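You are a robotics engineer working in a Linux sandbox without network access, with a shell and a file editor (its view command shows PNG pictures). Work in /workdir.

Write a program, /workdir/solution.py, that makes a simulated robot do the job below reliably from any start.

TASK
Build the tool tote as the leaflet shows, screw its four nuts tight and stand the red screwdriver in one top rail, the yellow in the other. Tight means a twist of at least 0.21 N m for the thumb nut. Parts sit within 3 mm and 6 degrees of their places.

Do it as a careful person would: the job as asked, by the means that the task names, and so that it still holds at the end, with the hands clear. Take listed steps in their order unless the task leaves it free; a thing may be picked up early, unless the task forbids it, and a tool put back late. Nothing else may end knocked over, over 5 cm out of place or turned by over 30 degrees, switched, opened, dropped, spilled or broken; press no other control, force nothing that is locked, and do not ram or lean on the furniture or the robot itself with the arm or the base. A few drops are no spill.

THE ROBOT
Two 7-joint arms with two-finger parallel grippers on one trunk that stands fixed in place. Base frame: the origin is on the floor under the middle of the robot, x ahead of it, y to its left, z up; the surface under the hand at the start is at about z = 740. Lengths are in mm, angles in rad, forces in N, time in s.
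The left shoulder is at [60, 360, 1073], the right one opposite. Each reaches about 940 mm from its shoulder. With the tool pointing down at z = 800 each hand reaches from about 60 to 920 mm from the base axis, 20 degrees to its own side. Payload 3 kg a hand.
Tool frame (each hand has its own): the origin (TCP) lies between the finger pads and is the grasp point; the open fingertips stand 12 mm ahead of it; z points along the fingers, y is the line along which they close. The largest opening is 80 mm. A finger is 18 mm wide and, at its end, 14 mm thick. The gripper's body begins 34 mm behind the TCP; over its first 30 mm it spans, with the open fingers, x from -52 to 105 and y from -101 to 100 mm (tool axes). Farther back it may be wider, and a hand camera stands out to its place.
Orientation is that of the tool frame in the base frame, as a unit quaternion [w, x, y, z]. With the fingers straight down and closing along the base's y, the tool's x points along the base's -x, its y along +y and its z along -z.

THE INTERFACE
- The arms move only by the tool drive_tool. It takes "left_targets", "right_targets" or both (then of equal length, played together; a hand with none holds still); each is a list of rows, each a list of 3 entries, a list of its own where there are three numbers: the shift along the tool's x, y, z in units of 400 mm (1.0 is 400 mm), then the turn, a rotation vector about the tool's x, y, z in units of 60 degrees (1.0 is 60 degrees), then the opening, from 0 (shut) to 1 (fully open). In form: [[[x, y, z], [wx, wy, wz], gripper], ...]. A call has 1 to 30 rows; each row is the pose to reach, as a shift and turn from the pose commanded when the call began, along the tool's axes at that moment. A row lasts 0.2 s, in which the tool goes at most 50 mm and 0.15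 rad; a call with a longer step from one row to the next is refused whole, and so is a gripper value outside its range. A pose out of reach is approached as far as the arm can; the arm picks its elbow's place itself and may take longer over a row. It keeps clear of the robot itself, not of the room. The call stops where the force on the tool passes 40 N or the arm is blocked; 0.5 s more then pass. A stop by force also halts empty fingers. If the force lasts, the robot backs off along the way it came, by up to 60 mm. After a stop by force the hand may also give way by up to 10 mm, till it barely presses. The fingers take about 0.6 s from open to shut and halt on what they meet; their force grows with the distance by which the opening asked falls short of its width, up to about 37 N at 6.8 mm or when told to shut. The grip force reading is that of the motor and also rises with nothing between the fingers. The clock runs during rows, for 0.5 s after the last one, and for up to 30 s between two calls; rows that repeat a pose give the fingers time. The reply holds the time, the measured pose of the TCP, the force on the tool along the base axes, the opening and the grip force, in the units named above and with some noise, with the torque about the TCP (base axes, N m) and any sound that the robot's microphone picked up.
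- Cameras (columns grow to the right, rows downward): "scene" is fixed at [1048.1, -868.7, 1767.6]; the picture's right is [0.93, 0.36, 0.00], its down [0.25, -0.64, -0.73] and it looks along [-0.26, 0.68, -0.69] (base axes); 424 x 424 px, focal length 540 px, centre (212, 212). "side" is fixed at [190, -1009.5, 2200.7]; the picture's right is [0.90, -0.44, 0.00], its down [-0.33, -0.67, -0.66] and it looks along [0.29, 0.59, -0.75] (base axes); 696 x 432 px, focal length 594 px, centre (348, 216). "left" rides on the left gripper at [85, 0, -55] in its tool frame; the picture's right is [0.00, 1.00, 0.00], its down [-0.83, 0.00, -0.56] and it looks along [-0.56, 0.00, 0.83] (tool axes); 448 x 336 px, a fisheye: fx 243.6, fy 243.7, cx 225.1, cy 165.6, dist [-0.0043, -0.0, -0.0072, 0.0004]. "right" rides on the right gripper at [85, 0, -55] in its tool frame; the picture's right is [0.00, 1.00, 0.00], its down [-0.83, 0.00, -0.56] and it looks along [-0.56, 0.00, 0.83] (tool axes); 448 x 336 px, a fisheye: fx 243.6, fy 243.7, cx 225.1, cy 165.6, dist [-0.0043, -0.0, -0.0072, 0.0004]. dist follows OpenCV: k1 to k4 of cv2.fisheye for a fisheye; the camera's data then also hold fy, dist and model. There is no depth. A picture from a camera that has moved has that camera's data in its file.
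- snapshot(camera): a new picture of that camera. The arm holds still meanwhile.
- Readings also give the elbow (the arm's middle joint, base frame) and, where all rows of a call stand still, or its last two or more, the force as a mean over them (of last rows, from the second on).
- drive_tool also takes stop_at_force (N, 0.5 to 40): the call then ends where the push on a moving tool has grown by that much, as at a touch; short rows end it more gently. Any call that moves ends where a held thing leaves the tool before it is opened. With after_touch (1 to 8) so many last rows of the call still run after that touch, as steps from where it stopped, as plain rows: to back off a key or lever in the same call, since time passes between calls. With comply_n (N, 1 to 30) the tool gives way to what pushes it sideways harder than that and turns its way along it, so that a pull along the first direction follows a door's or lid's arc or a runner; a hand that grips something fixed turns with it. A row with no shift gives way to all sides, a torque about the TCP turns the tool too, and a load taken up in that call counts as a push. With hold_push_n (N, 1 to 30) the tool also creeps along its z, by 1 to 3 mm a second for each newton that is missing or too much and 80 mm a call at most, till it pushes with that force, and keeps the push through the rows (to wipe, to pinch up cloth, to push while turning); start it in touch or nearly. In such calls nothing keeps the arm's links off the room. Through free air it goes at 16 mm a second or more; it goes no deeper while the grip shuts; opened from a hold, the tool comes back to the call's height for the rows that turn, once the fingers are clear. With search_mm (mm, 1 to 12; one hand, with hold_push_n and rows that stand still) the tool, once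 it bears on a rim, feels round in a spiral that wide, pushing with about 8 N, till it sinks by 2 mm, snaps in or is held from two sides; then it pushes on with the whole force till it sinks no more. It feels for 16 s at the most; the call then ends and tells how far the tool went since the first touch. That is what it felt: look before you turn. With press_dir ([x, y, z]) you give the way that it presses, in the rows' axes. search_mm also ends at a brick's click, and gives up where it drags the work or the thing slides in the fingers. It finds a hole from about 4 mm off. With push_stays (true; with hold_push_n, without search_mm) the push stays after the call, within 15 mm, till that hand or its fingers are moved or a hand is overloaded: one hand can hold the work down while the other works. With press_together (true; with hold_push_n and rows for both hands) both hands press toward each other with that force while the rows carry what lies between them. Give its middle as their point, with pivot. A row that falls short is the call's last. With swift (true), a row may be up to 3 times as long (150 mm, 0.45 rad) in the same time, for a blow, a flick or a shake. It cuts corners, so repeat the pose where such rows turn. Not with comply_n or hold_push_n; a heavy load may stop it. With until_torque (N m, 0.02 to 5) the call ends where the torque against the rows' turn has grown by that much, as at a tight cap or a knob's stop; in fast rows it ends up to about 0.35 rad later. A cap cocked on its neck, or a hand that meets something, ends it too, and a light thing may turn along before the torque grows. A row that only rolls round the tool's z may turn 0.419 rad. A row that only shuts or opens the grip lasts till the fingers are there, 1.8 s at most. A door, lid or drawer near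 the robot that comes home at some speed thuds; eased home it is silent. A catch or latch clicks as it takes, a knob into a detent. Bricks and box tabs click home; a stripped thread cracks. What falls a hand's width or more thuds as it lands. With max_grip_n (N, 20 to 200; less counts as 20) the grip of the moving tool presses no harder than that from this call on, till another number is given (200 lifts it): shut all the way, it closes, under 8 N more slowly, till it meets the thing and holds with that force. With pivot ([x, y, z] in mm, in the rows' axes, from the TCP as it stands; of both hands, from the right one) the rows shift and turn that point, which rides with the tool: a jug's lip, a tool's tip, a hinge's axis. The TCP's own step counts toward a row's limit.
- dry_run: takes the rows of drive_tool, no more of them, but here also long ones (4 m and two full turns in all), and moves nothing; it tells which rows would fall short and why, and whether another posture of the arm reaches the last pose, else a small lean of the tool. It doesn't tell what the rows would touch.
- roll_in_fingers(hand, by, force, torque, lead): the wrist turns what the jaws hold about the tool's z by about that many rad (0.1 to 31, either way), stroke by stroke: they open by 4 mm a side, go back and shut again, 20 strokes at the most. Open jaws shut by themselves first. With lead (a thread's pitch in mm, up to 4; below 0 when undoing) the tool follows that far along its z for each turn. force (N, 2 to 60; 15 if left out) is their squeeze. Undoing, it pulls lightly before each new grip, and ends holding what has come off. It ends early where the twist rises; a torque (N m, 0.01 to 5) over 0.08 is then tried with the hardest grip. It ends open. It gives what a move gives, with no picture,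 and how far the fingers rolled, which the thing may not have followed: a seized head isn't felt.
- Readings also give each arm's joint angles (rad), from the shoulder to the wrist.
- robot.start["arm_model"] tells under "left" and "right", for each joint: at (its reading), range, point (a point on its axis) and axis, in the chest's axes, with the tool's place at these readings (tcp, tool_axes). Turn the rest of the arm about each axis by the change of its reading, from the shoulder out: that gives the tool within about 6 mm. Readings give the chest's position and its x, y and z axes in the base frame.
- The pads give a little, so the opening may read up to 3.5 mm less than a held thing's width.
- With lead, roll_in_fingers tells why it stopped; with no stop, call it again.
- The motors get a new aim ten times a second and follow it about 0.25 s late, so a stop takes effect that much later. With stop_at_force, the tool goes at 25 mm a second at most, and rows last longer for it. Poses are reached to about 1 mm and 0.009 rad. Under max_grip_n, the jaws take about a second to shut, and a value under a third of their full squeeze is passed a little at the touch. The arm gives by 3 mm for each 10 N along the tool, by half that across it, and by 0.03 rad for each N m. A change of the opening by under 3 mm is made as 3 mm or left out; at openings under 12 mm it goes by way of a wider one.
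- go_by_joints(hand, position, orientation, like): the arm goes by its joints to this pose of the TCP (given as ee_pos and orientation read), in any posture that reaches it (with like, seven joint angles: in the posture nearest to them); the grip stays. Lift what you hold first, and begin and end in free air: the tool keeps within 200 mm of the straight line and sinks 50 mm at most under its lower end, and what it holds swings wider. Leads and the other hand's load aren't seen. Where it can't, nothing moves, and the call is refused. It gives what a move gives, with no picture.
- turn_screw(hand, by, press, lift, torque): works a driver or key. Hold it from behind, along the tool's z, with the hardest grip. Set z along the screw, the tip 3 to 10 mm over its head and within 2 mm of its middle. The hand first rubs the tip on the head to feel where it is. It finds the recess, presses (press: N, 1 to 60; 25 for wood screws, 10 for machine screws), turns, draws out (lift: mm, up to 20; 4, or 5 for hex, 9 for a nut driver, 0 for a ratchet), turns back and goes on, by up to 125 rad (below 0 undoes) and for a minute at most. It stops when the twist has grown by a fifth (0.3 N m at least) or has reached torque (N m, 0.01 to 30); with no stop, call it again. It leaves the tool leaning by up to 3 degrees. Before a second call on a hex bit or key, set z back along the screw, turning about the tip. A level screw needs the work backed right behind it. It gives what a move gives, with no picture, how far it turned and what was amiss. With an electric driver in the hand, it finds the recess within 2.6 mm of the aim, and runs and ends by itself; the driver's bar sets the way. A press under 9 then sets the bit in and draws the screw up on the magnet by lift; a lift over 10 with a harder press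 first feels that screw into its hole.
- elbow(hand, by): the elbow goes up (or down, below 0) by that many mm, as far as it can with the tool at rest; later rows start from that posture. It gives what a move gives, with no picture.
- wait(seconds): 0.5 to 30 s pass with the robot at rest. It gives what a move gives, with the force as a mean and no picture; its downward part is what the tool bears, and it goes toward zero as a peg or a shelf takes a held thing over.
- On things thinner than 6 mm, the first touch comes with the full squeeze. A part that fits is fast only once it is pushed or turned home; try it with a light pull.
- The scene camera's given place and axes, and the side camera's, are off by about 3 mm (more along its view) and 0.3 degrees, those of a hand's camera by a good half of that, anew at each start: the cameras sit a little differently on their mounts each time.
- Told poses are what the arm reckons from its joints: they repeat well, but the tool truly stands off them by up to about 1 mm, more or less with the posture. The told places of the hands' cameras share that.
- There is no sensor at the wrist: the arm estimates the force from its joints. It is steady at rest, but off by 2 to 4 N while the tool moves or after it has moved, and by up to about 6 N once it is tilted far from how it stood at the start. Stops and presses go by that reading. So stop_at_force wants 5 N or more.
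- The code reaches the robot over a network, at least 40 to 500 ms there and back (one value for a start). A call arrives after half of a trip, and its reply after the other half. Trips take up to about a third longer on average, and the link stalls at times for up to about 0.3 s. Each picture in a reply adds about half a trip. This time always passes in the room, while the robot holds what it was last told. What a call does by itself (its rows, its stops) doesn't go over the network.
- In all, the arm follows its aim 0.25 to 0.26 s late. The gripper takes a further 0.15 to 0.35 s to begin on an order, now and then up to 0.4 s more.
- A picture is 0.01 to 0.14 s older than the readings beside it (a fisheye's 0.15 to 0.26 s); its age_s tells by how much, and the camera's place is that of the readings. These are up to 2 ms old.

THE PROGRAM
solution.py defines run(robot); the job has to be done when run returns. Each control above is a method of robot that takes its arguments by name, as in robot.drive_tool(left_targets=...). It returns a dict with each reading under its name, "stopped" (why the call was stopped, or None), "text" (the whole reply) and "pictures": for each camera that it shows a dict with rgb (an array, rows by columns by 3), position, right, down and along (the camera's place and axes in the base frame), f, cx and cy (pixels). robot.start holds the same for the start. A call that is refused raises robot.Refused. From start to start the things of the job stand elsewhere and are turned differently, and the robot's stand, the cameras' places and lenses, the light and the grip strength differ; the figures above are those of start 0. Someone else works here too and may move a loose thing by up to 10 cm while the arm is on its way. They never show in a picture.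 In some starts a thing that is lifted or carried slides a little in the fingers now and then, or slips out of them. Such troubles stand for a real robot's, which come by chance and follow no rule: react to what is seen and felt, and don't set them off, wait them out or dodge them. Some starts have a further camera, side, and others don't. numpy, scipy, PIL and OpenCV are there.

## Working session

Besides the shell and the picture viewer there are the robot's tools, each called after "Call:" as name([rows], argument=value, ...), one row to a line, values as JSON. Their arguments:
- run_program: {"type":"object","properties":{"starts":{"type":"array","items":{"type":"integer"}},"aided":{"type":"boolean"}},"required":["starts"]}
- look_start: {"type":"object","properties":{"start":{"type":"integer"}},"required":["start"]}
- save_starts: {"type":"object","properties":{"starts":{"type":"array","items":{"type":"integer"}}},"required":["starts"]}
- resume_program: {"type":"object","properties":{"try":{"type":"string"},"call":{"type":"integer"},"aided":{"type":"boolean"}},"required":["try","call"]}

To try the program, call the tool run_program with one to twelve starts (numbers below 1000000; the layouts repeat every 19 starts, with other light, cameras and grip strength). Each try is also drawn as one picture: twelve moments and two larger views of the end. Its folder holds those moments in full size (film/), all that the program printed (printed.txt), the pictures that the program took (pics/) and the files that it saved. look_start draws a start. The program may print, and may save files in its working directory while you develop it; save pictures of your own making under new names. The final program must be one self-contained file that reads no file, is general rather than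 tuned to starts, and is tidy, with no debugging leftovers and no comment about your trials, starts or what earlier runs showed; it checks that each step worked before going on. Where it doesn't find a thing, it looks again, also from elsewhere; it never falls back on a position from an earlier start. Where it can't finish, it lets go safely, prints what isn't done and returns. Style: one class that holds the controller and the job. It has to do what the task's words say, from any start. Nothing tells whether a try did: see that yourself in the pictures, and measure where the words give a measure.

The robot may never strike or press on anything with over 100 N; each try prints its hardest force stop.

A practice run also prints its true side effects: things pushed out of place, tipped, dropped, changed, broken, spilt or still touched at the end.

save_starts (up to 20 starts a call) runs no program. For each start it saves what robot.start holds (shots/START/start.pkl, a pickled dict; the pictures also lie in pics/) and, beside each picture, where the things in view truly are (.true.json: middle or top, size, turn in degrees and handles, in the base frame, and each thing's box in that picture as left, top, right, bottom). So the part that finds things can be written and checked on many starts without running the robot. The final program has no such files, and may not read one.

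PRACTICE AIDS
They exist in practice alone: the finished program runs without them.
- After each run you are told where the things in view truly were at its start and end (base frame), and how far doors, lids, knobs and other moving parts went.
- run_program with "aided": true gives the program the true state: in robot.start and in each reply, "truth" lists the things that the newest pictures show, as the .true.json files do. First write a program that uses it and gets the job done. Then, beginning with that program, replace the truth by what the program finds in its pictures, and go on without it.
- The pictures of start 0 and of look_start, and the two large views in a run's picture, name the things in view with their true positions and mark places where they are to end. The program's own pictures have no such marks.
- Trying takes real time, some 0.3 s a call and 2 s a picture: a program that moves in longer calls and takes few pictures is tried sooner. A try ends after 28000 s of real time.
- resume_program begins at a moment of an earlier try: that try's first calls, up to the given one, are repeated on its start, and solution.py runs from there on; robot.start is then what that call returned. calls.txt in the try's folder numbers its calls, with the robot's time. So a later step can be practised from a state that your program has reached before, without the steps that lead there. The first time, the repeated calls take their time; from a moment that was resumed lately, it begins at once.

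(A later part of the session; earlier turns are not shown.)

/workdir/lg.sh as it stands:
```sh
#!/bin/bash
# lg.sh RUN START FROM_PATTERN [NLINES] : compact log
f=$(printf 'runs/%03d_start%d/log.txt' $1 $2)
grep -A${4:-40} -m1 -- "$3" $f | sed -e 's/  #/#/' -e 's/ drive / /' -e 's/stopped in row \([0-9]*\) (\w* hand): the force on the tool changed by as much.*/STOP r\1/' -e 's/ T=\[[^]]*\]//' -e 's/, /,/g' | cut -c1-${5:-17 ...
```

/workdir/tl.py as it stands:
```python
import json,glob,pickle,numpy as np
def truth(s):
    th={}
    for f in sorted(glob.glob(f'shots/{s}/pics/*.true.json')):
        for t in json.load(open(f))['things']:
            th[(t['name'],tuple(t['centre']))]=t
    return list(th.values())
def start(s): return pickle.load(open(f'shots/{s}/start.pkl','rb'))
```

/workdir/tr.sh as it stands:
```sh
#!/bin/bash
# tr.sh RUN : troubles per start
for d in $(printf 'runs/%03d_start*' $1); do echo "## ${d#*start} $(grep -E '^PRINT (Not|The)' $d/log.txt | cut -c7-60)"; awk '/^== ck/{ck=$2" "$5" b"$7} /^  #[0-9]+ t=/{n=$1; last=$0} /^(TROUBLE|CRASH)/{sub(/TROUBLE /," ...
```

```bash
cd /workdir && cat src/60_plan.py
```

```text
    # ------------------------------------------------------------ planning

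    def way_cost(self, hand, way, opening, cloud, least):
        """What it costs for the hand to pass these poses with little room; 0 if it can't."""
        if not all(T[2, 2] < -0.5 and self.reaches(hand, T) for T in way):
            return 0.0
        gap = 25.0
        for T in way:
            gap = min(gap, self.room(hand, T, opening, cloud))
            if gap < least:
                return 0.0
        return (26 - gap) / 10

    def approach(self, hand, part, grasp):
        """The poses that the hand passes to take a part."""
        T = stance(part.pose) @ grasp
        return [T, T @ pose(z=-45), self.pulled_in(hand, T @ pose(z=-110), 6), raised(T, lift(part.kind))]

    def holds(self, part, cloud, hands=HANDS, ways=None):
        """The ways to get hold of a part, those with the cheapest grasp first."""
        for (cost, grasp), hand in itertools.product(GRASPS[part.kind] if ways is None else ways, hands):
            T, opening = stance(part.pose) @ grasp, gape(part.kind, grasp)
            tight = T[2, 2] < -0.5 and fingertips(T, opening) > TABLE + 0.5 and self.reaches(hand, T) and \
                self.way_cost(hand, self.approach(hand, part, grasp), opening, cloud, 4)
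            if tight:
                yield Hold(hand, grasp, cost, tight + abs(T[1, 3] - self.shoulder[hand][1]) / 1000)

    def plan(self, part, places, entry, hold=None, ways=None, keep_off=NOTHING):
        """The cheapest move of a part, with this hold or any, to one of the (cost, pose) places from that height down."""
        cloud, best = self.cloud(part), None
        there = heap(cloud, keep_off)
        for hand, grasp, cost, cramp in [hold] if hold else self.holds(part, cloud, ways=ways):
            if best and cost + 1 > best.cost:
                break
            held, first = squared(part.kind, grasp), split(self.shoulder[hand], part.pose @ grasp)[6]
            for (extra, place), turn in itertools.product(places, turns(part.kind)):
                T = place @ turn @ held
                facing = (self.floor[:2, 3] - T[:2, 3]) @ T[:2, 0] / 300 if entry else 0.0
                total = cost + cramp + extra + 0.5 + facing
                if (best and total >= best.cost) or not self.reaches(hand, T):
                    continue
                total += abs(split(self.shoulder[hand], T)[6] - first) / 300
                if best and total >= best.cost:
                    continue
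                way = [raised(T, h) for h in (0, entry / 2, entry + HOVER)] + [T @ pose(z=-30)]
                tight = self.way_cost(hand, way, KINDS[part.kind].width + 12, there, 2.5)
                if tight and (not best or total + tight / 2 < best.cost):
                    best = SimpleNamespace(cost=total + tight / 2, part=part, hand=hand, grasp=grasp, place=place @ turn)
        return best

    def plan_seat(self, part, hold=None):
        """The cheapest move of a part into the tote."""
        places = [(0.0, self.floor @ seat) for seat in self.wanted(part.kind)]
        if part.kind == "nut" and hold and hold.grasp[2, 2] > -0.995:
            return None
        move = self.plan(part, places, KINDS[part.kind].entry, hold, UPRIGHT_ON_NUT if part.kind == "nut" else None)
        if move:
            move.seat = inv(self.floor) @ move.place
        return move

    def handy(self, part, keep_off):
        """Whether a part could be picked up with little lean if these points were in the way too."""
        limit, hands = (1, ["right"]) if part.kind == "nut" else (5, HANDS)
        ways = [way for way in GRASPS[part.kind] if way[0] < limit]
        return any(self.holds(part, heap(self.cloud(part), keep_off), hands, ways))

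    def hemmed(self, part, tote):
        """Whether the screwdrivers and the finished tote will leave the hands too little room at a part."""
        return not any(hold.cramp < 2.2 and hold.cost < 9 for hold in self.holds(part, heap(tote, self.block_at_home())))

    def block_at_home(self):
        """Points on the screwdrivers and their block, where it belongs."""
        load = self.block_load()
        back = pose() if self.block_home is None else self.block_home @ inv(load[0].pose)
        return heap(*(carry(back @ p.pose, SKINS[p.kind]) for p in load))

    def if_moved(self, parts, shift, test, part):
        """What the test would say of a part if these parts were shifted."""
        poses = [p.pose for p in parts]
        for p in parts:
            p.pose = shift @ p.pose
        answer = test(part)
        for p, T in zip(parts, poses):
            p.pose = T
        return answer

    def if_at(self, part, place, test):
        return self.if_moved([part], place @ inv(part.pose), test, part)

    def plan_aside(self, part, keep_off, good, hold=None):
        """The cheapest move of a part to a free spot that passes the test, away from these points."""
        if not (hold or any(self.holds(part, self.cloud(part)))):
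            return None
        tree = cKDTree(np.unique(np.r_[self.cloud(part), keep_off][:, :2].round(), axis=0))
        spots = np.stack(np.meshgrid(np.arange(540, 880, 12), np.arange(self.right_edge, 460, 12), [0]), -1).reshape(-1, 3)
        spots = spots[tree.query(spots[:, :2], distance_upper_bound=30)[0] > 26]
        places = []
        for yaw in range(0, min(KINDS[part.kind].turn, 180) or 1, 30):
            rims = spots[:, None] + carry(pose(yaw=yaw), footprint(part.kind))
            gaps = tree.query(rims[..., :2], distance_upper_bound=80)[0].min(1).clip(0, 80)
            inside = ((rims[..., :2] > (NEAR_EDGE + 10, self.right_edge + 10)) & (rims[..., :1] < LEAFLET_FOOT - 20)).all((1, 2))
            for (x, y, _), gap in zip(spots[inside & (gaps > 14)], gaps[inside & (gaps > 14)]):
                T = pose(x, y, TABLE, yaw)
                cost = max((38 - gap) / 10, (gap - 38) / 60) + apart(T, part.pose) / 600 + max(0, y + 150) / 200
                places += [(cost, T @ pose(yaw=half)) for half in range(0, KINDS[part.kind].turn or 1, 180)]
        places = (p for p in sorted(places, key=lambda p: p[0])[:900] if self.if_at(part, p[1], good))
        for _ in range(8):
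            move = self.plan(part, list(itertools.islice(places, 8)), 0, hold, keep_off=keep_off)
            if move:
                return move
        return None

    def plan_hand_over(self, giver, good):
        """Where the part in one hand is to be held, and how the other one takes it so that the test is passed."""
        part, taker, cloud = self.held[giver], OTHER[giver], self.cloud()
        given = inv(part.grasp)
        for turn, grasp in itertools.islice(takings(part.kind, given), 40):
            taken = turn @ grasp
            down, across = given[:3, 2] + taken[:3, 2], SIDE[giver] * (taken[:3, 2] - given[:3, 2])
            level = np.eye(4)
            down = down if np.linalg.norm(down) > 0.1 else given[:3, 0]
            level[:3, :3] = Rotation.align_vectors([(0, 1, 0), -UP], [unit(across), unit(down)])[0].as_matrix()
            level = level @ pose(*-given[:3, 3])
            for z, y, x, pitch in itertools.product((930, 980, 1030), (0, -90, 90), (600, 550), (0, -30, 30, -60, 60)):
                place = twist([x, y, z, 0, pitch, 0]) @ level
                ways = [(giver, place @ given), (giver, place @ given @ pose(z=-60)),
                        (taker, place @ taken), (taker, place @ taken @ pose(z=-110))]
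                if all(self.reaches(hand, T, 20) and self.room(hand, T, 80, cloud) > 20 for hand, T in ways):
                    twin = SimpleNamespace(kind=part.kind, pose=place @ turn)
                    if good(twin, Hold(taker, grasp, 0, 0)):
                        return SimpleNamespace(place=place, turn=turn, grasp=grasp)
                    break
        return None

    def plan_slide(self, part, ways, shifts, good):
        """The first of these slides over the table after which the part lies free and passes the test."""
        cloud, points = self.cloud(part), carry(part.pose, SKINS[part.kind])[:, :2]
        racks = [p for p in self.stands if p.kind == "rack" and part.kind in BOARDS and not fallen(part.pose)]
        tree = cKDTree(np.unique(heap(self.cloud(part, *racks), self.block_at_home())[:, :2].round(), axis=0))
        points = np.unique((points / 6).round(), axis=0) * 6
        starts = sorted(itertools.islice(self.holds(part, cloud, ways=ways), 60), key=lambda hold: hold.cost + hold.cramp)[:12]
        flat = levelled(part.kind, part.pose) if fallen(part.pose) else part.pose
        flat = raised(flat, (TABLE - carry(flat, SKINS[part.kind])[:, 2].min()) * fallen(part.pose))
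        for shift in shifts if starts else ():
            route = np.linspace((0, 0), shift, 9)
            overlap = (tree.query(points + route[:, None], distance_upper_bound=6)[0] < 6).sum(1)
            if overlap[-1] or overlap.max() > overlap[0] or (points + shift < (NEAR_EDGE, self.right_edge)).any():
                continue
            for hand, grasp, _, _ in starts:
                way = [pose(*step) @ stance(part.pose) @ grasp for step in route[:0:-2]]
                if self.way_cost(hand, way, gape(part.kind, grasp), cloud, 4):
                    if self.if_at(part, pose(*shift) @ flat, good):
                        return SimpleNamespace(part=part, hand=hand, grasp=grasp, shift=pose(*shift))
                    break
        return None

    def plan_fingertip_slide(self, part, good):
        shifts = sorted(itertools.product(range(-150, 151, 25), repeat=2), key=lambda s: np.hypot(*s))[1:]
        return self.plan_slide(part, on_top(part), shifts, good)

    def in_reach(self, part, *but):
        """Whether a hand could get at a part, were the other small parts and these things not there."""
        return any(hold.cramp < 2.2 for hold in self.holds(part, self.cloud(*self.small(), *but), ways=touches(part)))

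    def block_load(self):
        """The screwdrivers' block and the screwdrivers in it."""
        return [p for p in self.stands + self.loose if p.kind in ("block",) + DRIVERS]

    def small(self, *but):
        return [p for p in self.loose if p.kind in SMALL and not any(p is b for b in but)]

    def plan_pull(self, shift):
        """A pull of the screwdrivers' block along its length by the screwdriver that goes ahead, small parts apart."""
        block, *drivers = load = self.block_load()
        driver = max(drivers, key=lambda p: p.pose[:2, 3] @ shift)
        route = [pose(*shift * share) for share in (0.25, 0.5, 0.75, 1.0)]
        swept = np.concatenate([carry(T @ block.pose, footprint("block")) for T in route])
        around = self.cloud(*load, *self.small())
        on_table = (swept[:, :2] > (NEAR_EDGE, self.right_edge - 20)).all()
        if on_table and cKDTree(around[:, :2]).query(swept[:, :2])[0].min() > 8:
            for hand, grasp, _, _ in self.holds(driver, self.cloud(driver)):
                if self.way_cost(hand, [T @ driver.pose @ grasp for T in route], gape("red", grasp), self.cloud(*load), 4):
                    return SimpleNamespace(part=driver, hand=hand, grasp=grasp, shift=route[-1], swept=swept)
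        return None

    def site_cost(self, T):
        """How badly the floor at T suits: the right hand turns all nuts, the left one brings all boards."""
        def lack(hand, kind, height):
            spots = [(T @ seat)[:3, 3] + (0, 0, height) for seat in KINDS[kind].seats]
            return max(0.0, 15 - min(posture(self.shoulder[hand], tool(p)).stretch for p in spots))

        points = carry(T, FLOOR_RIM)
        tall = [carry(p.pose, (x, 0, 0)) for p in self.loose if p.kind in DRIVERS + ("handle",)
                for x in ((-60, 0, 60) if p.kind == "handle" else (0,))]
        crowded = max([0.0] + [135 - np.linalg.norm((points - p)[:, :2], axis=1).min() for p in tall])
        return lack("right", "nut", 15) + lack("left", "short", 62) / 3 + lack("left", "long", 62) / 3 + \
            max(0.0, NEAR_EDGE - points[:, 0].min()) + crowded / 10

    def shut_out(self, part):
        """A test of whether the floor and its posts, at some pose, would keep the hands from a part."""
        posts = merged([(SHAPES[k], seat) for k in ("floor", "post") for seat in KINDS[k].seats])
        points, cloud = skin(posts, 10), self.cloud(*self.small(), *self.block_load(), *self.built)
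        holds = list(itertools.islice(self.holds(part, cloud, ways=touches(part)), 30))
        return lambda T: not any(self.way_cost(hand, self.approach(hand, part, grasp), gape(part.kind, grasp),
                                               heap(carry(T, points)), 10) for hand, grasp, _, _ in holds)

    def routes(self, stuck):
        """Ways to drag the floor to a good site, as lists of its poses, the best first. The stuck parts can't be moved yet."""
        fixed = cKDTree(np.concatenate([carry(p.pose, SKINS[p.kind]) for p in self.stands])[:, :2])
        small = [(carry(p.pose, footprint(p.kind)), any(p is s for s in stuck),
                  (1 + (p.kind == "rail")) * (1 if self.handy(p, NOTHING) else 2)) for p in self.small()]
        start = np.r_[self.floor[:2, 3], yaw_of(self.floor)]
        slack = min(20.0, fixed.query(carry(self.floor, FLOOR_RIM)[:, :2])[0].min() - 1)
        sites = []
        for x, y, yaw in itertools.product((612, 630, 650, 670), range(-150, 70, 20), range(0, 180, 10)):
            T = pose(x, y, TABLE, yaw)
            gap = fixed.query(carry(T, FLOOR_RIM)[:, :2])[0].min()
            if gap > 20:
                margin = np.mean([self.site_cost(T @ pose(yaw=a)) for a in (-4, 4)])
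                sites.append((margin + max(0, 50 - gap) / 20 + apart(T, SITE) / 100, T))
        tests = [self.shut_out(p) for p in stuck]
        sites = [(cost + 6 * sum(test(T) for test in tests), T) for cost, T in sorted(sites, key=lambda s: s[0])[:60]]
        found = []
        for (cost, T), half in itertools.product(sorted(sites, key=lambda s: s[0])[:30], (0, 180)):
            end = np.r_[T[:2, 3], start[2] + wrap(yaw_of(T) + half - start[2])]
            for shares in BENDS if abs(end[2] - start[2]) < 125 else ():
                via = start + (end - start) * shares
                steps = np.r_[np.linspace(start, via, 6)[1:], np.linspace(via, end, 6)[1:]]
                route = [pose(x, y, TABLE, yaw) for x, y, yaw in steps]
                rims = np.array([carry(P, FLOOR_RIM)[:, :2] for P in route])
                if fixed.query(rims)[0].min() > slack and rims[..., 0].min() > NEAR_EDGE - 40:
                    blocked = sum(intrusion(route, points) / 2 if fast else effort * (intrusion(route, points) > 0)
                                  for points, fast, effort in small)
                    found.append((cost + blocked + abs(end[2] - start[2]) / 60 + np.std(shares), route))
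        return [route for _, route in sorted(found, key=lambda f: f[0])]

    def plan_drag(self, stuck=()):
        """A route for the floor, and the post, hand and grasp to drag it by: if it can be, the post that leads."""
        cloud = heap(*(carry(p.pose, SKINS[p.kind]) for p in self.loose if p.kind in DRIVERS + BOARDS))
        for route in self.routes(stuck)[:40]:
            posts = sorted([p for p in self.built if p.kind == "post"],
                           key=lambda p: -apart(self.floor @ p.seat, route[-1] @ p.seat))
            for cost, group in itertools.groupby(GRASPS["post"], lambda way: way[0]):
                for post, (_, grasp), hand in itertools.product(posts, group if cost < 7 else (), HANDS[::-1]):
                    way = [self.floor @ post.seat @ grasp @ pose(z=-110)] + \
                        [T @ post.seat @ grasp for T in [self.floor] + route]
                    yaws = [split(self.shoulder[hand], T)[6] for T in way]
                    if np.abs(np.diff(yaws)).max() < 90 and self.way_cost(hand, way, 52, cloud, 10):
                        return SimpleNamespace(route=route, post=post, hand=hand, grasp=grasp, wary=bool(stuck))
        return None
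```

```bash
cd /workdir && cat src/30_vision.py src/35_find.py; cat off.py; ./tr.sh 21
```

```text
# ---------------------------------------------------------------- pictures and edge fits

def make_view(picture, opening, mount):
    """A hand camera's picture with its pose; mount corrects the pose that came with it."""
    told = np.eye(4)
    told[:3, :3] = np.array([picture["right"], picture["down"], picture["along"]], float).T
    told[:3, 3] = picture["position"]
    view = SimpleNamespace(rgb=cv2.GaussianBlur(np.asarray(picture["rgb"], np.float32), (0, 0), 0.6),
                           told=told, pose=told @ mount, tool=told @ inv(CAMERA), hand=solid(PALM + fingers(opening)),
                           focal=np.array([picture["f"], picture["fy"]]), dist=np.array(picture["dist"], float),
                           centre=np.array([picture["cx"], picture["cy"]]))
    view.white = table_colour(view)
    return view


def pixels(view, q):
    """Where points given in the camera's frame lie in its fisheye picture."""
    r = np.hypot(q[..., 0], q[..., 1]) + 1e-9
    t = np.arctan2(r, q[..., 2])
    k, t2 = view.dist, t * t
    bent = t * (1 + t2 * (k[0] + t2 * (k[1] + t2 * (k[2] + t2 * k[3]))))
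    return view.centre + view.focal * q[..., :2] * (bent / r)[..., None]


def in_picture(view, uv, margin=4):
    h, w = view.rgb.shape[:2]
    return ((uv > margin) & (uv < (w - 1 - margin, h - 1 - margin))).all(-1) & \
        (np.linalg.norm(uv - view.centre, axis=-1) < 252 - margin)


def colours(view, uv):
    uv = uv.astype(np.float32)
    flat = uv.reshape(len(uv), -1, 2)
    return cv2.remap(view.rgb, flat, None, cv2.INTER_CUBIC, borderMode=cv2.BORDER_REPLICATE).reshape(*uv.shape[:-1], 3)


def seen_edges(view, shape, T, screens):
    """The edge pieces that the view shows of a shape at T; all poses are in the camera's frame."""
    eye = inv(T)[:3, 3]
    edges = [shape.edges]
    for x, y, z0, z1, r0, r1 in shape.rounds:
        to_eye = eye[:2] - (x, y)
        cosine = (r0 + (r1 - r0) * (eye[2] - z0) / (z1 - z0)) / np.hypot(*to_eye)
        for side in (1, -1) if abs(cosine) < 1 else ():
            a = np.arctan2(to_eye[1], to_eye[0]) + side * np.arccos(cosine)
            ends = [(x + r * np.cos(a), y + r * np.sin(a), z) for z, r in ((z0, r0), (z1, r1))]
            edges.append(np.array(line(*ends, 4)))
    edges = np.concatenate(edges)
    uv = pixels(view, carry(T, edges))
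    edges = edges[in_picture(view, uv).all(1) & (np.linalg.norm(uv[:, 1] - uv[:, 0], axis=1) > 1)]
    for other, place, grow in [(shape, T, -0.15)] + screens:
        local = inv(place) @ T
        inner = edges[:, :1] + (edges[:, 1:] - edges[:, :1]) * np.array([[0.1], [0.9]])
        hidden = screened(other, inv(place)[:3, 3], carry(local, inner).reshape(-1, 3), grow)
        edges = edges[~hidden.reshape(-1, 2).any(1)]
    return edges


def edge_profiles(terms, x, sigma, span):
    """Edge strength across each edge piece, every half pixel, and how the piece moves with x."""
    offsets = np.arange(-2 * span - 1, 2 * span + 2) / 2
    strength, slopes = [], []
    for view, shape, place, screens in terms:
        T = place(x)
        edges = seen_edges(view, shape, T, screens)
        if not len(edges):
            continue
        middle = edges.mean(1)
        run = pixels(view, carry(T, edges[:, :1] + (edges[:, 1:] - edges[:, :1]) * np.linspace(.15, .85, 5)[:, None]))
        across = unit(run[:, -1] - run[:, 0])[:, ::-1] * (1, -1)
        profile = colours(view, run[:, :, None] + offsets[:, None] * across[:, None, None]).mean(1)
        step = np.linalg.norm(profile[:, 2:] - profile[:, :-2], axis=2)
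        strength.append(step / np.sqrt(profile.mean((1, 2)).clip(0) + 20)[:, None])
        slope = np.zeros((len(edges), len(x)))
        for i in np.flatnonzero(sigma):
            moved = pixels(view, carry(place(x + 0.01 * np.eye(len(x))[i]), middle))
            slope[:, i] = 100 * ((moved - run[:, 2]) * across).sum(1)
        slopes.append(slope)
    if not strength:
        return np.zeros((0, len(offsets) - 2)), np.zeros((0, len(x)))
    return np.concatenate(strength), np.concatenate(slopes)


def best_shift(strength, slopes, sigma):
    """The change of the parameters that puts most edge pieces on edges of the picture."""
    rng = np.random.default_rng(0)
    worth = (strength ** 2 / (strength ** 2 + 1)).astype(np.float32)
    last = worth.shape[1] - 1
    rows = np.arange(len(worth))[:, None]
    speed = np.sqrt((slopes ** 2).mean(0)) + 1e-6
    trials = rng.normal(size=(2000, len(sigma))) * sigma
    for blur in (2.0, 1.0, 0.5, 0.3):
        soft = cv2.GaussianBlur(worth, (0, 0), 2 * blur, sigmaY=1e-3)
        at = np.clip(np.rint(2 * slopes @ trials.T + last / 2), 0, last).astype(int)
        score = soft[rows, at].mean(0) - 0.002 * ((trials / (sigma + 1e-9)) ** 2).sum(1)
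        best = trials[np.argsort(-score)[:40]]
        spread = np.minimum(0.5 * sigma, 0.8 * blur / speed)
        trials = np.r_[best, np.repeat(best, 25, 0) + rng.normal(size=(1000, len(sigma))) * spread]
    return best[0]


def align(terms, sigma):
    """Fit parameters of prior spread sigma so that model edges lie on picture edges.

    A term is (view, shape, place, screens), where place(x) is the shape's pose in the camera's frame.
    Gives the parameters, the share of edge pieces that were found, and the spread that is left.
    """
    sigma = np.array(sigma, float)
    x = np.zeros(len(sigma))
    prior = np.diag(1 / (sigma ** 2 + 1e-10))
    strength, slopes = edge_profiles(terms, x, sigma, 1)
    if len(strength) < 6:
        return x, 0.0, sigma
    span = int(np.clip(2.5 * np.percentile(np.linalg.norm(slopes * sigma, axis=1), 90), 3, 40))
    for size, share in ((span, 1.0), (4, min(1.0, 1.5 / span))):
        strength, slopes = edge_profiles(terms, x, sigma, size)
        if len(strength):
            x = x + best_shift(strength, slopes, sigma * share)
    for width in (1.2, 0.8, 0.6):
        strength, slopes = edge_profiles(terms, x, sigma, 3)
        if len(strength) < 6:
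            return x, 0.0, sigma
        left, mid, right = strength[:, :-2], strength[:, 1:-1], strength[:, 2:]
        offset = np.arange(-5, 6) / 2 + 0.25 * (left - right) / np.minimum(left + right - 2 * mid, -1e-6)
        peak = np.where((mid >= left) & (mid > right), mid, 0)
        pick = np.arange(len(peak)), np.argmax(peak * np.exp(-np.minimum((offset / (2 * width)) ** 2, 50)), 1)
        offset, peak = np.where(peak[pick] > 0, offset[pick], 9), peak[pick]
        change = np.zeros(len(x))
        for _ in range(6):
            miss = offset - slopes @ change
            weight = peak ** 2 / (peak ** 2 + 1) / (1 + (miss / width) ** 2) ** 2 / 0.5 ** 2
            normal = slopes.T @ (slopes * weight[:, None]) + prior
            change = np.linalg.solve(normal, slopes.T @ (weight * offset) - prior @ x)
        x = x + change
    found = (np.abs(miss) < 0.8) * peak ** 2 / (peak ** 2 + 0.25)
    return x, float(found.mean()), np.sqrt(np.diag(np.linalg.inv(normal)))


def screens_for(view, others):
    """The view's own hand and the other (shape, pose) pairs as things that hide, in the camera's frame."""
    to_camera = inv(view.pose)
    return [(view.hand, to_camera @ view.tool, 2.0)] + [(shape, to_camera @ T, 0.8) for shape, T in others]


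def fit_all(placed, views, sigma, others=(), frame=None):
    """Refine (shape, pose) pairs as one rigid body; sigma is along and about the frame's axes, or the first one's.

    Gives the first one's new pose, the share of edge pieces that were found, and the spread that is left.
    """
    frame = placed[0][1] if frame is None else frame
    terms = [(v, shape, lambda x, A=inv(v.pose) @ frame, B=inv(frame) @ T: A @ twist(x) @ B,
              screens_for(v, [*others, *placed[:i], *placed[i + 1:]]))
             for v in views for i, (shape, T) in enumerate(placed)]
    x, quality, spread = align(terms, sigma)
    return frame @ twist(x) @ inv(frame) @ placed[0][1], quality, spread


def fit(shape, T, views, sigma, others=(), frame=None):
    return fit_all([(shape, T)], views, sigma, others, frame)


# ---------------------------------------------------------------- finding parts in plan views

CELL = 2.0


def tint(rgb, colour):
    """Where a picture, in which the table is (1, 1, 1), has the colour."""
    r, g, b = np.moveaxis(rgb, -1, 0)
    if colour == "green":
        return g > 1.25 * r
    if colour == "red":
        return r > 2.2 * g
    if colour == "yellow":
        return (g > 2.8 * b) & (g > 0.72 * r)
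    if colour == "wood":
        return (r > 1.3 * b) & (r > g) & (r < 2.2 * g)
    return (colour == "black") & (np.maximum(np.abs(r - g), np.abs(b - g)) < 0.1 + 0.1 * g) & (g < 0.55)


def seen_on(view, points):
    """The colours, with the table as white, that the view shows at a grid of points, and where it sees them."""
    uv = pixels(view, carry(inv(view.pose), points))
    few = points[::4, ::4]
    hidden = screened(view.hand, LENS, carry(inv(view.tool), few.reshape(-1, 3)), 4).reshape(few.shape[:2])
    hidden = np.kron(hidden, np.ones((4, 4), bool))[:uv.shape[0], :uv.shape[1]]
    return colours(view, uv) / view.white, in_picture(view, uv) & ~hidden


def table_colour(view):
    points = np.stack(np.meshgrid(np.arange(540, 920, 8.0), np.arange(-480, 560, 8.0), TABLE), -1)[:, :, 0]
    view.white = 1.0
    rgb, ok = seen_on(view, points)
    rgb = rgb[ok] if ok.sum() > 50 else view.rgb.reshape(-1, 3)
    colourful = np.ptp(rgb, axis=1) / (rgb.sum(1) + 1) - rgb.sum(1) / 8000
    return np.median(rgb[colourful <= np.percentile(colourful, 30)], 0) + 1


def plan_view(views, xs, ys, z, colour):
    """Over a level plane: the edges that the views agree on, as doubled directions, and the colour's share."""
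    points = np.stack(np.meshgrid(xs, ys, z, indexing="ij"), -1)[:, :, 0]
    total = np.zeros((len(xs), len(ys), 3), np.float32)
    weights = np.full((len(xs), len(ys), 1), 1e-3, np.float32)
    for view in views:
        eye = view.pose[:3, 3]
        near = np.ix_(np.abs(xs - eye[0]) < 560, np.abs(ys - eye[1]) < 400)
        if min(points[near].shape[:2]) < 4 or eye[2] < z + 20:
            continue
        rgb, ok = seen_on(view, points[near])
        tone = np.sqrt(rgb.clip(0)).astype(np.float32)
        dx, dy = cv2.Sobel(tone, -1, 0, 1), cv2.Sobel(tone, -1, 1, 0)
        power = (dx ** 2 + dy ** 2).sum(2) + 0.4 ** 2
        field = np.dstack([(dx ** 2 - dy ** 2).sum(2) / power, 2 * (dx * dy).sum(2) / power, tint(rgb, colour)])
        weight = cv2.erode(ok.astype(np.float32), None) * (250 / np.linalg.norm(points[near] - eye, axis=2)) ** 3
        total[near] += field * weight[..., None]
        weights[near] += weight[..., None]
    return cv2.GaussianBlur(total / weights, (0, 0), 0.7)


def stencil(shape, top, yaw, half):
    """What plan_view shows around a shape whose top face lies in the plane."""
    out = np.zeros((2 * half + 1, 2 * half + 1, 3), np.float32)
    edges = carry(pose(yaw=yaw), shape.edges[(np.abs(shape.edges[:, :, 2] - top) < 0.1).all(1)])[:, :, :2]
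    run = edges[:, 1] - edges[:, 0]
    angle, length = 2 * np.arctan2(run[:, 0], -run[:, 1]), np.linalg.norm(run, axis=1)
    for share in np.linspace(0.0625, 0.9375, 8):
        i, j = np.rint((edges[:, 0] + share * run) / CELL + half).astype(int).T
        np.add.at(out[:, :, :2], (i, j), np.c_[np.cos(angle), np.sin(angle)] * length[:, None] / length.sum() / 8)
    cells = CELL * np.arange(-half, half + 1)
    grid = np.stack(np.meshgrid(cells, cells, top - 0.1, indexing="ij"), -1).reshape(-1, 3)
    gap = distance(shape, carry(pose(yaw=-yaw), grid)).reshape(out.shape[:2])
    inside, around = gap == 0, (gap > 3) & (gap < 9)
    out[:, :, 2] = 0.5 * (inside / inside.sum() - around / around.sum())
    return out


def candidates(views, shape, info, area, count):
    """The likeliest (score, pose) pairs for a shape that stands on the table."""
    radius = np.linalg.norm(skin(shape, 7)[:, :2], axis=1).max()
    half = int(radius / CELL) + 6
    xs, ys = (np.arange(lo - half * CELL, hi + half * CELL, CELL) for lo, hi in area)
    field = plan_view(views, xs, ys, TABLE + info.foot + info.level, info.colour)
    best, turn = -9.0, 0.0
    for yaw in np.arange(0, min(info.turn, 180) or 1, max(2.5, 210 / radius)):
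        score = cv2.matchTemplate(field, stencil(shape, info.level, yaw, half), cv2.TM_CCORR)
        best, turn = np.maximum(best, score), np.where(score > best, yaw, turn)
    found = []
    for _ in range(count):
        i, j = np.unravel_index(best.argmax(), best.shape)
        found.append((float(best[i, j]), pose(xs[i + half], ys[j + half], TABLE + info.foot, turn[i, j])))
        cv2.circle(best, (int(j), int(i)), int(min(1.5 * radius, 40) / CELL), -9.0, -1)
    return found


def nearest_views(views, kind, T, count=3):
    """The nearest views that show most of a part at T."""
    points = carry(T, SKINS[kind][::len(SKINS[kind]) // 30 + 1])

    def shown(view):
        free = ~screened(view.hand, LENS, carry(inv(view.tool), points), 2)
        return (free & in_picture(view, pixels(view, carry(inv(view.pose), points)))).mean()

    return sorted([v for v in views if shown(v) > 0.5], key=lambda v: np.linalg.norm(v.pose[:3, 3] - T[:3, 3]))[:count]


import glob,pickle,json,sys,time
exec(''.join(open(f).read() for f in sorted(glob.glob('/workdir/src/*.py'))))
from tl import truth,start
def svrun(s): return f'runs/{"004" if s<10 else "005"}_start{s}'
CAM_IN_TOOL=np.eye(4); CAM_IN_TOOL[:3,:3]=np.array([[0,1,0],[-.8275,0,-.5614],[-.5614,0,.8275]]).T; CAM_IN_TOOL[:3,3]=(85,0,-55)
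def oldview(run,n,mount=np.eye(4)):
    p,l=pickle.load(open(f'{run}/{n}.pkl','rb'))
    v=make_view(p,79.9,mount); v.tool=v.told@inv(CAM_IN_TOOL); return v
def R(n,s): return f'/workdir/runs/{n:03d}_start{s}'
def pv(run,k,mount=np.eye(4)):
    p,cam,l,tr=pickle.load(open(f'{run}/p{k:03d}.pkl','rb'))
    v=make_view(p,l[cam+'_gripper_width'],mount); v.truth=tr; v.cam=cam; v.last=l; v.raw=p['rgb']
    w,*xyz=l[cam+'_orientation']; v.tool=pose(*l[cam+'_ee_pos']); v.tool[:3,:3]=Rotation.from_quat([*xyz,w]).as_matrix()
    return v
def tpose(t,dyaw=0): return pose(t['centre'][0],t['centre'][1],t['foot_top_z'][0],t['yaw']+dyaw)
def draw(v,items=(),sc=3,others=(),gamma=.8):
    im=cv2.resize((255*(getattr(v,'raw',v.rgb)[:,:,::-1].clip(0,255)/255)**gamma).astype(np.uint8),None,fx=sc,fy=sc,interpolation=cv2.INTER_CUBIC)
    for i,(shape,T) in enumerate(items):
        A=inv(v.pose)@T
        e=seen_edges(v,shape,A,screens_for(v,list(others)+[it for j,it in enumerate(items) if j!=i]))
        for a,b in pixels(v,carry(A,e)):
            a,b=a+.3*(b-a),a+.7*(b-a)
            cv2.line(im,tuple(np.rint(((a+.5)*sc-.5)*16).astype(int)),tuple(np.rint(((b+.5)*sc-.5)*16).astype(int)),(255,0,255),1,cv2.LINE_AA,4)
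    return im
def mont(ims,ncol,name='v/a.png'):
    ims=list(ims)
    while len(ims)%ncol: ims.append(ims[0]*0)
    cv2.imwrite('/workdir/'+name,np.vstack([np.hstack(ims[i:i+ncol]) for i in range(0,len(ims),ncol)]))
np.set_printoptions(precision=2,suppress=True,linewidth=170)
class Fake:
    def __init__(s,st): s.start=st
def builder(s=0): return ToteBuilder(Fake(start(s%19)))
if __name__=='__main__':
    n,s,sc,nc=int(sys.argv[1]),int(sys.argv[2]),float(sys.argv[3]),int(sys.argv[4])
    mont([draw(pv(R(n,s),int(k)),sc=sc) for k in sys.argv[5:]],nc)

COL={'floor':(90,160,210),'post':(60,60,60),'short':(0,150,0),'long':(0,150,0),'divider':(0,110,190),'handle':(200,0,0),'rail':(0,120,255),'nut':(0,0,0),'red':(0,0,255),'yellow':(0,200,230),'rack':(200,200,200),'block':(170,170,170)}
def plot(items,title='',sc=.42,extra=()):
    im=np.full((int(560*sc),int(1240*sc),3),255,np.uint8)
    P=lambda p: np.c_[(660-p[:,1])*sc,(1030-p[:,0])*sc].round().astype(np.int32)
    for y in (360,-360): cv2.circle(im,tuple(P(np.array([[60,y]]))[0].tolist()),int(800*sc),(225,225,225),1)
    cv2.line(im,*[tuple(q) for q in P(np.array([[515,700],[515,-700]])).tolist()],(180,180,180))
    for k,T in sorted(items,key=lambda i:i[0] not in('rack','block','floor')):
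        cv2.fillConvexPoly(im,cv2.convexHull(P(carry(T,SKINS[k]))),COL[k])
    for k,T in extra: cv2.polylines(im,[cv2.convexHull(P(carry(T,SKINS[k])))],True,(255,0,255))
    cv2.putText(im,title,(4,14),0,.5,(0,0,0)); im[-1]=0; im[:,-1]=0
    return im
def load(s):
    b=builder(s); b.floor,b.loose,b.stands=pickle.load(open(f'/workdir/x/w{s}.pkl','rb')); return b
def fk(st,hand,q):
    m=st['arm_model'][hand]; chest=np.eye(4); chest[:3,:3]=np.array(st['chest axes']).T; chest[:3,3]=st['chest position']
    T=chest.copy(); out=[]
    for p,a,at,qq in zip(m['point'],m['axis'],m['at'],q):
        p=np.array(p,float); a=np.array(a,float); out.append((carry(T,p),T[:3,:3]@a))
        T=T@pose(*p)@twist([0,0,0,*np.degrees(a*(qq-at))])@pose(*-p)
    return out,carry(T,m['tcp'])
def ck(n,s,k):
    b=builder(s); b.__dict__.update(pickle.load(open(f'{R(n,s)}/ck{k:02d}.pkl','rb'))[1]); return b
def log(*a): pass
## 24 The tote is built.
  ck3 t=240.9 b2 #117 a thumb nut is not where it was bring_floor>clear_way>put_aside>pick>take_hold>come_to>sight
  ck17 t=815.8 b9 #490 the tote is not where it was put_in>tote_in
## 39 Not done: 1 x thumb nut, 1 x red screwdriver, 1 x yell
  ck7 t=303.5 b3 #178 the tote is not where it was bring_floor>drag_floor>look_at_tote>tote_in
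  ck18 t=858.2 b12 #474 a top rail is not where it was put_in>bring_over>pick>take_hold>come_to>sight
  ck23 t=1284.0 b16 #671 a thumb nut can't be brought to its place step++++
## 41 The tote is built.
  ck13 t=682.6 b9 #361 the tote is not where it was put_in>line_up>tote_in
  ck18 t=982.4 b13 #526 a thumb nut does not go down its rod set_nut>_tighten>tighten>sight_nut
  ck22 t=1380.4 b16 #670 a thumb nut does not go down its rod set_nut>_tighten>sight_nut
## 42 Not done: 2 x top rail, 4 x thumb nut, 1 x red screwdr
  ck4 t=228.3 b2 #131 a thumb nut is not where it was bring_floor>clear_way>put_aside>pick>take_hold>come_to>sight
  ck16 t=720.5 b11 #452 a top rail is not seen in its place put_in
  ck17 t=813.7 b11 #495 a top rail is not where it was put_in>bring_over>pick>take_hold>come_to>sight+++
## 43 Not done: 1 x long board, 2 x divider, 1 x handle boar
  ck14 t=657.8 b7 #352 a part met the tote too early put_in>line_up>settle
  ck15 t=742.4 b7 #429 the tote is not where it was go_on_with>put_in>line_up>tote_in
  ck16 t=850.0 b7 #569 the left arm did not get where it was sent go_on_with>put_in>line_up>settle>move>drive
  ck17 t=1034.2 b7 #653 the tote is not where it was go_on_with>put_in>line_up>side_views>tote_in
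  ck18 t=1152.4 b7 #761 a long board does not go into its place go_on_with>put_in
## 45 The tote is built.
  ck15 t=617.3 b12 #401 the tote is not where it was put_in>line_up>tote_in
  ck18 t=736.6 b13 #465 a thumb nut slipped out of the fingers set_nut>bring_over>travel>drive>check_grip+
## 47 Not done: 1 x long board, 2 x divider, 1 x handle boar
  ck14 t=670.2 b7 #325 a long board slipped out of the fingers put_in>bring_over>travel>drive>check_grip
  ck15 t=744.5 b7 #366 the fingers did not close on a long board put_in>bring_over>pick>take_hold+++
## 52 The tote is built.
  ck14 t=570.7 b6 #312 a long board slipped out of the fingers put_in>bring_over>travel>drive>check_grip
  ck23 t=1020.2 b13 #574 the tote is not where it was set_nut>line_up>tote_in
## 54 Not done: 4 x corner post, 2 x short board, 2 x long b
  ck0 t=109.7 b0 #65 a corner post slipped out of the fingers put_in>bring_over>travel>drive>check_grip
  ck2 t=270.6 b0 #120 the left arm did not get where it was sent go_on_with>set_down>travel>drive
  ck2 t=270.6 b0 #121 the left arm did not get where it was sent take_stock>travel>drive++
## 57 The tote is built.
  ck4 t=255.6 b4 #149 a top rail is not where it was bring_floor>clear_way>make_room><genexpr>>slide>sight
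  ck19 t=748.9 b7 #448 the left arm did not get where it was sent put_in>line_up>move>drive
  ck23 t=974.1 b10 #602 the tote is not where it was put_in>line_up>side_views>tote_in
  ck27 t=1165.3 b13 #742 a thumb nut does not go down its rod set_nut>_tighten>tighten>sight_nut
  ck33 t=1544.5 b17 #927 the tote is not where it was put_in>line_up>side_views>tote_in
```

```bash
cd /workdir && ./lg.sh 21 43 '== ck14' 48 210; ./lg.sh 21 57 '== ck19' 36 210
```

```text
== ck14 call 317 t=657.8 built 7 cpu 48
#318 t=660.3 l [8] p=[787.2,307.8,917.5] F=[-0.8,0.2,0.3] w=28.0 g=0.0 
#319 pic 92 left
rack [ 0.38  0.31 -0.3   0.13  0.01 -0.13] 0.83 [0.15 0.08 0.16 0.07 0.08 0.04]
sight long [ 0.69  0.63 -0.38  0.44  0.   -0.16] 0.94 [0.19 0.2  0.28 0.17 0.09 0.05]
#320 t=662.6 l [5] p=[788.1,307.1,851.9] F=[-0.4,1.1,0.4] w=28.0 g=0.1 
#321 pic 93 left
rack [-0.33 -0.35 -0.13  0.19  0.01 -0.01] 0.82 [0.13 0.08 0.14 0.06 0.08 0.04]
sight long [-0.25 -0.34 -0.06 -0.17  0.    0.02] 0.85 [0.17 0.17 0.28 0.13 0.08 0.05]
#322 t=664.1 l [1] p=[787.4,306.6,835.4] F=[-1.0,0.6,1.9] w=28.0 g=0.1 
#323 t=667.3 l [12,np.int64(8)] p=[787.8,306.8,806.2] F=[-1.2,-0.1,1.1] w=28.0 g=0.1 
#324 t=669.0 l [2] p=[787.8,306.8,806.3] F=[-1.4,0.1,1.2] w=6.3 g=22.7 
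#325 t=670.4 l [3] p=[787.5,307.1,828.7] F=[-1.5,1.6,-0.2] w=6.3 g=22.0 
#326 t=675.2 l [20] p=[715.7,162.8,976.0] F=[-0.2,2.0,0.0] w=6.3 g=22.4 
#327 t=678.5 l [11] p=[682.0,95.7,918.8] F=[-0.8,1.4,0.9] w=6.3 g=21.9 
#328 t=682.9 r [18] p=[477.1,-21.7,942.3] F=[-0.6,-2.1,-0.4] w=79.8 g=0.1 
#329 pic 94 left
tote left [-0.3  -0.95 -0.78 -0.38 -0.1  -0.08] 0.74 [0.08 0.11 0.12 0.08 0.05 0.03]
#330 pic 95 right
tote right [-0.42 -0.93  0.68  0.32 -0.01  0.26] 0.77 [0.07 0.13 0.09 0.06 0.06 0.07]
held long [-0.11  0.36 -0.49  0.05  0.39  0.16] 0.75 [0.14 0.07 0.16 0.1  0.1  0.11]
miss 1.18 26.5
#331 t=685.6 l [3] p=[680.9,95.3,893.0] F=[-0.8,0.8,0.8] w=6.3 g=22.1 
#332 t=686.9 l [2] p=[681.0,95.4,893.1] F=[-1.1,0.8,0.7] w=6.3 g=22.2 
#333 pic 96 left
tote left [0.22 0.05 0.01 0.04 0.02 0.02] 0.68 [0.07 0.09 0.11 0.07 0.04 0.03]
#334 pic 97 right
tote right [-0.61 -0.88  0.69  0.28 -0.01  0.23] 0.76 [0.07 0.13 0.1  0.06 0.06 0.07]
held long [ 0.23  0.52 -0.2  -0.16  0.22 -0.7 ] 0.79 [0.17 0.11 0.14 0.11 0.08 0.15]
miss 2.54 0.2
#335 t=689.4 l [2] p=[680.8,95.2,892.7] F=[-0.9,0.6,-0.4] w=6.3 g=22.0 
#336 pic 98 left
tote left [-0.19  0.17 -0.12 -0.05 -0.03  0.03] 0.69 [0.08 0.1  0.12 0.07 0.04 0.03]
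#337 pic 99 right
tote right [-0.49 -1.17  0.74  0.29  0.01  0.2 ] 0.78 [0.07 0.13 0.09 0.06 0.06 0.07]
held long [-0.17  0.37  0.43 -0.1  -0.01 -0.53] 0.74 [0.15 0.11 0.15 0.11 0.08 0.15]
miss 2.14 0.0
#338 t=692.0 l [2] p=[680.7,95.2,893.0] F=[-1.6,0.4,-0.4] w=6.3 g=22.5 
#339 t=693.2 l [2] p=[679.7,95.1,893.0] F=[-0.4,0.5,0.0] w=6.3 g=21.9 
#340 t=694.5 l [2] p=[680.4,95.4,892.6] F=[-0.2,1.5,0.0] w=6.3 g=21.6 
#341 pic 100 left
tote left [-0.06  0.03  0.15 -0.01  0.01 -0.01] 0.68 [0.08 0.1  0.12 0.07 0.04 0.03]
#342 pic 101 right
tote right [-0.45 -1.17  0.65  0.31  0.01  0.22] 0.77 [0.07 0.13 0.09 0.06 0.06 0.07]
held long [-0.41  0.21 -0.1  -0.02  0.07 -0.27] 0.8 [0.12 0.1  0.13 0.12 0.07 0.14]
miss 1.29 -0.1
#343 t=697.0 l [2] p=[680.4,95.4,892.6] F=[-0.2,1.3,-0.3] w=6.3 g=21.6 
#344 t=698.3 l [2] p=[680.1,96.1,892.0] F=[-0.3,1.8,0.3] w=6.3 g=22.0 
#345 t=699.5 l [2] p=[680.1,95.9,893.4] F=[-1.2,1.7,-0.1] w=6.3 g=22.3 
== ck19 call 415 t=748.9 built 7 cpu 59
#416 t=751.1 l [8] p=[807.8,359.0,916.9] F=[-0.9,-0.3,1.7] w=28.0 g=0.1 
#417 pic 120 left
rack [ 0.4   0.64  0.    0.1   0.02 -0.18] 0.84 [0.16 0.09 0.16 0.07 0.08 0.04]
sight long [-0.06  0.63  0.06  0.26 -0.02 -0.13] 0.91 [0.19 0.2  0.29 0.17 0.09 0.05]
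#418 t=753.0 l [5] p=[807.9,359.7,852.2] F=[-1.1,1.9,2.2] w=28.0 g=0.1 
#419 pic 121 left
rack [ 0.2  -0.12  0.23  0.02  0.02  0.04] 0.84 [0.15 0.09 0.16 0.07 0.08 0.03]
sight long [ 0.22 -0.23  0.33 -0.28  0.07  0.09] 0.96 [0.2  0.16 0.28 0.13 0.09 0.04]
#420 t=754.0 l [1] p=[808.1,359.5,836.4] F=[-2.2,1.8,1.5] w=28.0 g=0.1 
#421 t=757.0 l [12,np.int64(8)] p=[807.6,359.2,808.0] F=[-0.6,0.8,0.3] w=28.0 g=0.2 
#422 t=758.5 l [2] p=[807.6,359.3,807.9] F=[-0.3,0.4,0.5] w=6.2 g=30.9 
#423 t=759.7 l [3] p=[807.2,358.9,829.6] F=[-1.9,-0.1,-1.8] w=6.2 g=31.1 
#424 t=764.3 l [20] p=[657.6,156.8,977.1] F=[-0.7,1.7,-2.3] w=6.2 g=31.1 
#425 t=767.5 l [12] p=[576.7,49.2,920.0] F=[-1.7,1.4,-1.1] w=6.2 g=31.5 
#426 t=771.3 r [16] p=[379.1,-65.9,937.6] F=[-0.9,-0.9,1.5] w=79.8 g=0.0 
#427 pic 122 left
tote left [-0.04  0.55 -0.53  0.3  -0.19 -0.13] 0.81 [0.07 0.09 0.11 0.07 0.05 0.03]
#428 pic 123 right
tote right [-0.71 -0.64  0.28 -0.03 -0.18 -0.32] 0.78 [0.09 0.22 0.12 0.08 0.06 0.09]
held long [-1.1   0.42  0.7  -0.11  0.65 -0.59] 0.87 [0.12 0.1  0.12 0.11 0.06 0.14]
miss 1.22 24.6
#429 t=773.1 l [3] p=[575.9,51.1,894.0] F=[-1.0,1.0,0.5] w=6.2 g=30.5 
#430 t=774.2 l [2] p=[577.2,50.8,895.1] F=[-0.8,1.2,0.3] w=6.2 g=30.9 
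#431 pic 124 left
tote left [-0.03 -0.04 -0.01 -0.06  0.05 -0.07] 0.74 [0.07 0.08 0.1  0.06 0.04 0.03]
#432 pic 125 right
tote right [-0.8  -0.85  0.47  0.05 -0.18 -0.12] 0.8 [0.11 0.23 0.14 0.08 0.06 0.1 ]
held long [ 0.09  0.2   0.05 -0.1   0.15 -0.26] 0.87 [0.15 0.08 0.13 0.1  0.07 0.12]
miss 1.38 0.3
#433 t=775.7 l [2] p=[577.2,51.1,894.6] F=[-0.9,1.8,0.9] w=6.2 g=30.8 
#434 t=776.8 l [2] p=[577.2,50.9,894.7] F=[-0.8,1.7,0.8] w=6.2 g=31.5 
#435 t=777.8 l [2] p=[576.5,51.2,895.1] F=[0.5,1.9,0.2] w=6.2 g=31.4 
#436 t=778.8 l [2] p=[576.6,51.5,894.8] F=[0.6,1.3,0.0] w=6.2 g=30.8 
#437 t=782.8 l [20,7] p=[576.4,51.2,831.9] F=[-0.3,2.2,0.8] w=6.2 g=30.6 STOP r17
height long 0 12.4
#438 t=784.2 l [4] p=[576.6,51.1,836.3] F=[-0.4,1.2,-1.4] w=6.2 g=31.1 
```

```bash
cd /workdir && f=runs/021_start43/log.txt; awk '/^  #345 /{p=1} p' $f | sed -e 's/  #/#/' -e 's/ drive / /' -e 's/ T=\[[^]]*\]//' -e 's/, /,/g' -e 's/stopped in row \([0-9]*\) (\w* hand): the force on the tool changed by as much.*/STOP r\1/'| head -16 | cut -c1-200; echo; f=runs/021_start57/log.txt; awk '/^  #438 /{p=1} p' $f | sed -e 's/  #/#/' -e 's/ drive / /' -e 's/ T=\[[^]]*\]//' -e 's/, /,/g' -e 's/stopped in row \([0-9]*\) (\w* hand): the force on the tool changed by as much.*/STOP r\1/'| head -22 | cut -c1-250; python off.py 21 43 2 2 96 97 100 101
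```

```text
#345 t=699.5 l [2] p=[680.1,95.9,893.4] F=[-1.2,1.7,-0.1] w=6.3 g=22.3 
#346 t=700.7 l [2] p=[679.4,94.4,893.0] F=[-1.4,1.1,-0.4] w=6.3 g=22.1 
#347 t=704.8 l [20,7] p=[680.2,95.4,830.8] F=[-0.7,0.5,2.1] w=6.3 g=21.8 STOP r16
height long 0 13.0
#348 t=706.7 l [4] p=[680.0,95.3,835.8] F=[-1.0,0.8,0.5] w=6.3 g=22.3 
#349 pic 102 left
tote left [ 0.04 -0.06  0.67  0.13 -0.01  0.07] 0.54 [0.07 0.11 0.12 0.07 0.05 0.04]
#350 pic 103 right
tote right [-0.37 -1.18  0.05  0.19 -0.06  0.01] 0.78 [0.08 0.13 0.1  0.07 0.06 0.08]
held long [ 0.   -0.79  2.31  0.15  0.05  0.2 ] 0.33 [0.85 0.12 0.41 0.38 0.26 0.18]
held long [ -4.63  -0.15  -3.25  -0.06 -19.56  -0.19] 0.61 [0.48 0.18 0.3  0.33 0.17 0.29]
miss 28.02 26.5
#351 t=710.1 l [7] p=[679.1,100.4,862.1] F=[-1.2,0.1,1.5] w=6.3 g=22.2 
#352 t=711.6 l [3] p=[680.4,98.6,841.6] F=[-2.6,0.2,13.4] w=6.3 g=22.2 
PRINT Taking stock again: a part met the tote too early.
TROUBLE a part met the tote too early build>step>put_in>line_up>settle

#438 t=784.2 l [4] p=[576.6,51.1,836.3] F=[-0.4,1.2,-1.4] w=6.2 g=31.1 
#439 pic 126 left
tote left [ 0.04  0.02  0.69 -0.05  0.07  0.13] 0.7 [0.06 0.08 0.1  0.06 0.04 0.03]
#440 pic 127 right
tote right [-0.51 -1.51 -0.28 -0.07 -0.16  0.04] 0.56 [0.21 0.32 0.21 0.15 0.1  0.19]
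held long [ 0.6  -0.31  0.27 -0.    0.58  0.07] 0.33 [0.46 0.09 0.38 0.38 0.25 0.15]
held long [  0.98   0.1   -1.11   0.08 -19.53  -0.13] 0.72 [0.32 0.12 0.26 0.32 0.16 0.25]
miss 21.95 23.9
#441 t=786.9 l [7] p=[576.7,50.6,860.4] F=[-0.3,1.6,1.0] w=6.2 g=30.8 
#442 t=788.1 l [3] p=[577.2,50.1,839.5] F=[-5.5,6.3,9.2] w=6.2 g=30.8 
#443 t=789.1 l [2] p=[577.3,50.0,839.7] F=[-8.6,9.9,14.3] w=6.2 g=30.9 
#444 t=790.1 l [2] p=[577.3,50.0,839.9] F=[-8.4,8.7,17.8] w=6.2 g=31.0 
#445 t=791.1 l [2] p=[577.3,50.0,839.7] F=[-9.6,11.1,21.7] w=6.2 g=31.2 
#446 pic 128 left
tote left [ 0.73  0.1  -0.34 -0.25  0.02  0.32] 0.73 [0.06 0.1  0.13 0.07 0.05 0.04]
#447 pic 129 right
tote right [-0.76 -2.32 -0.11 -0.03 -0.09  0.23] 0.62 [0.15 0.29 0.19 0.14 0.09 0.13]
held long [ 0.57 -0.26 -0.89 -0.44 -3.49  0.52] 0.27 [0.3  0.12 0.42 0.36 0.29 0.22]
held long [ -0.05  -0.51  -0.13  -0.25 -14.7   -0.35] 0.72 [0.15 0.1  0.23 0.31 0.13 0.18]
miss 18.76 24.1
#448 t=793.0 l [6] p=[578.0,48.8,849.3] F=[-2.5,0.9,-0.4] w=6.2 g=30.7 stopped in row 4 (left hand): the force on the tool passed its limit at 40 N (the readings are from after the stop); the commanded pose is now the measured one stops so far: 1,the
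PRINT Taking stock again: the left arm did not get where it was sent.
```

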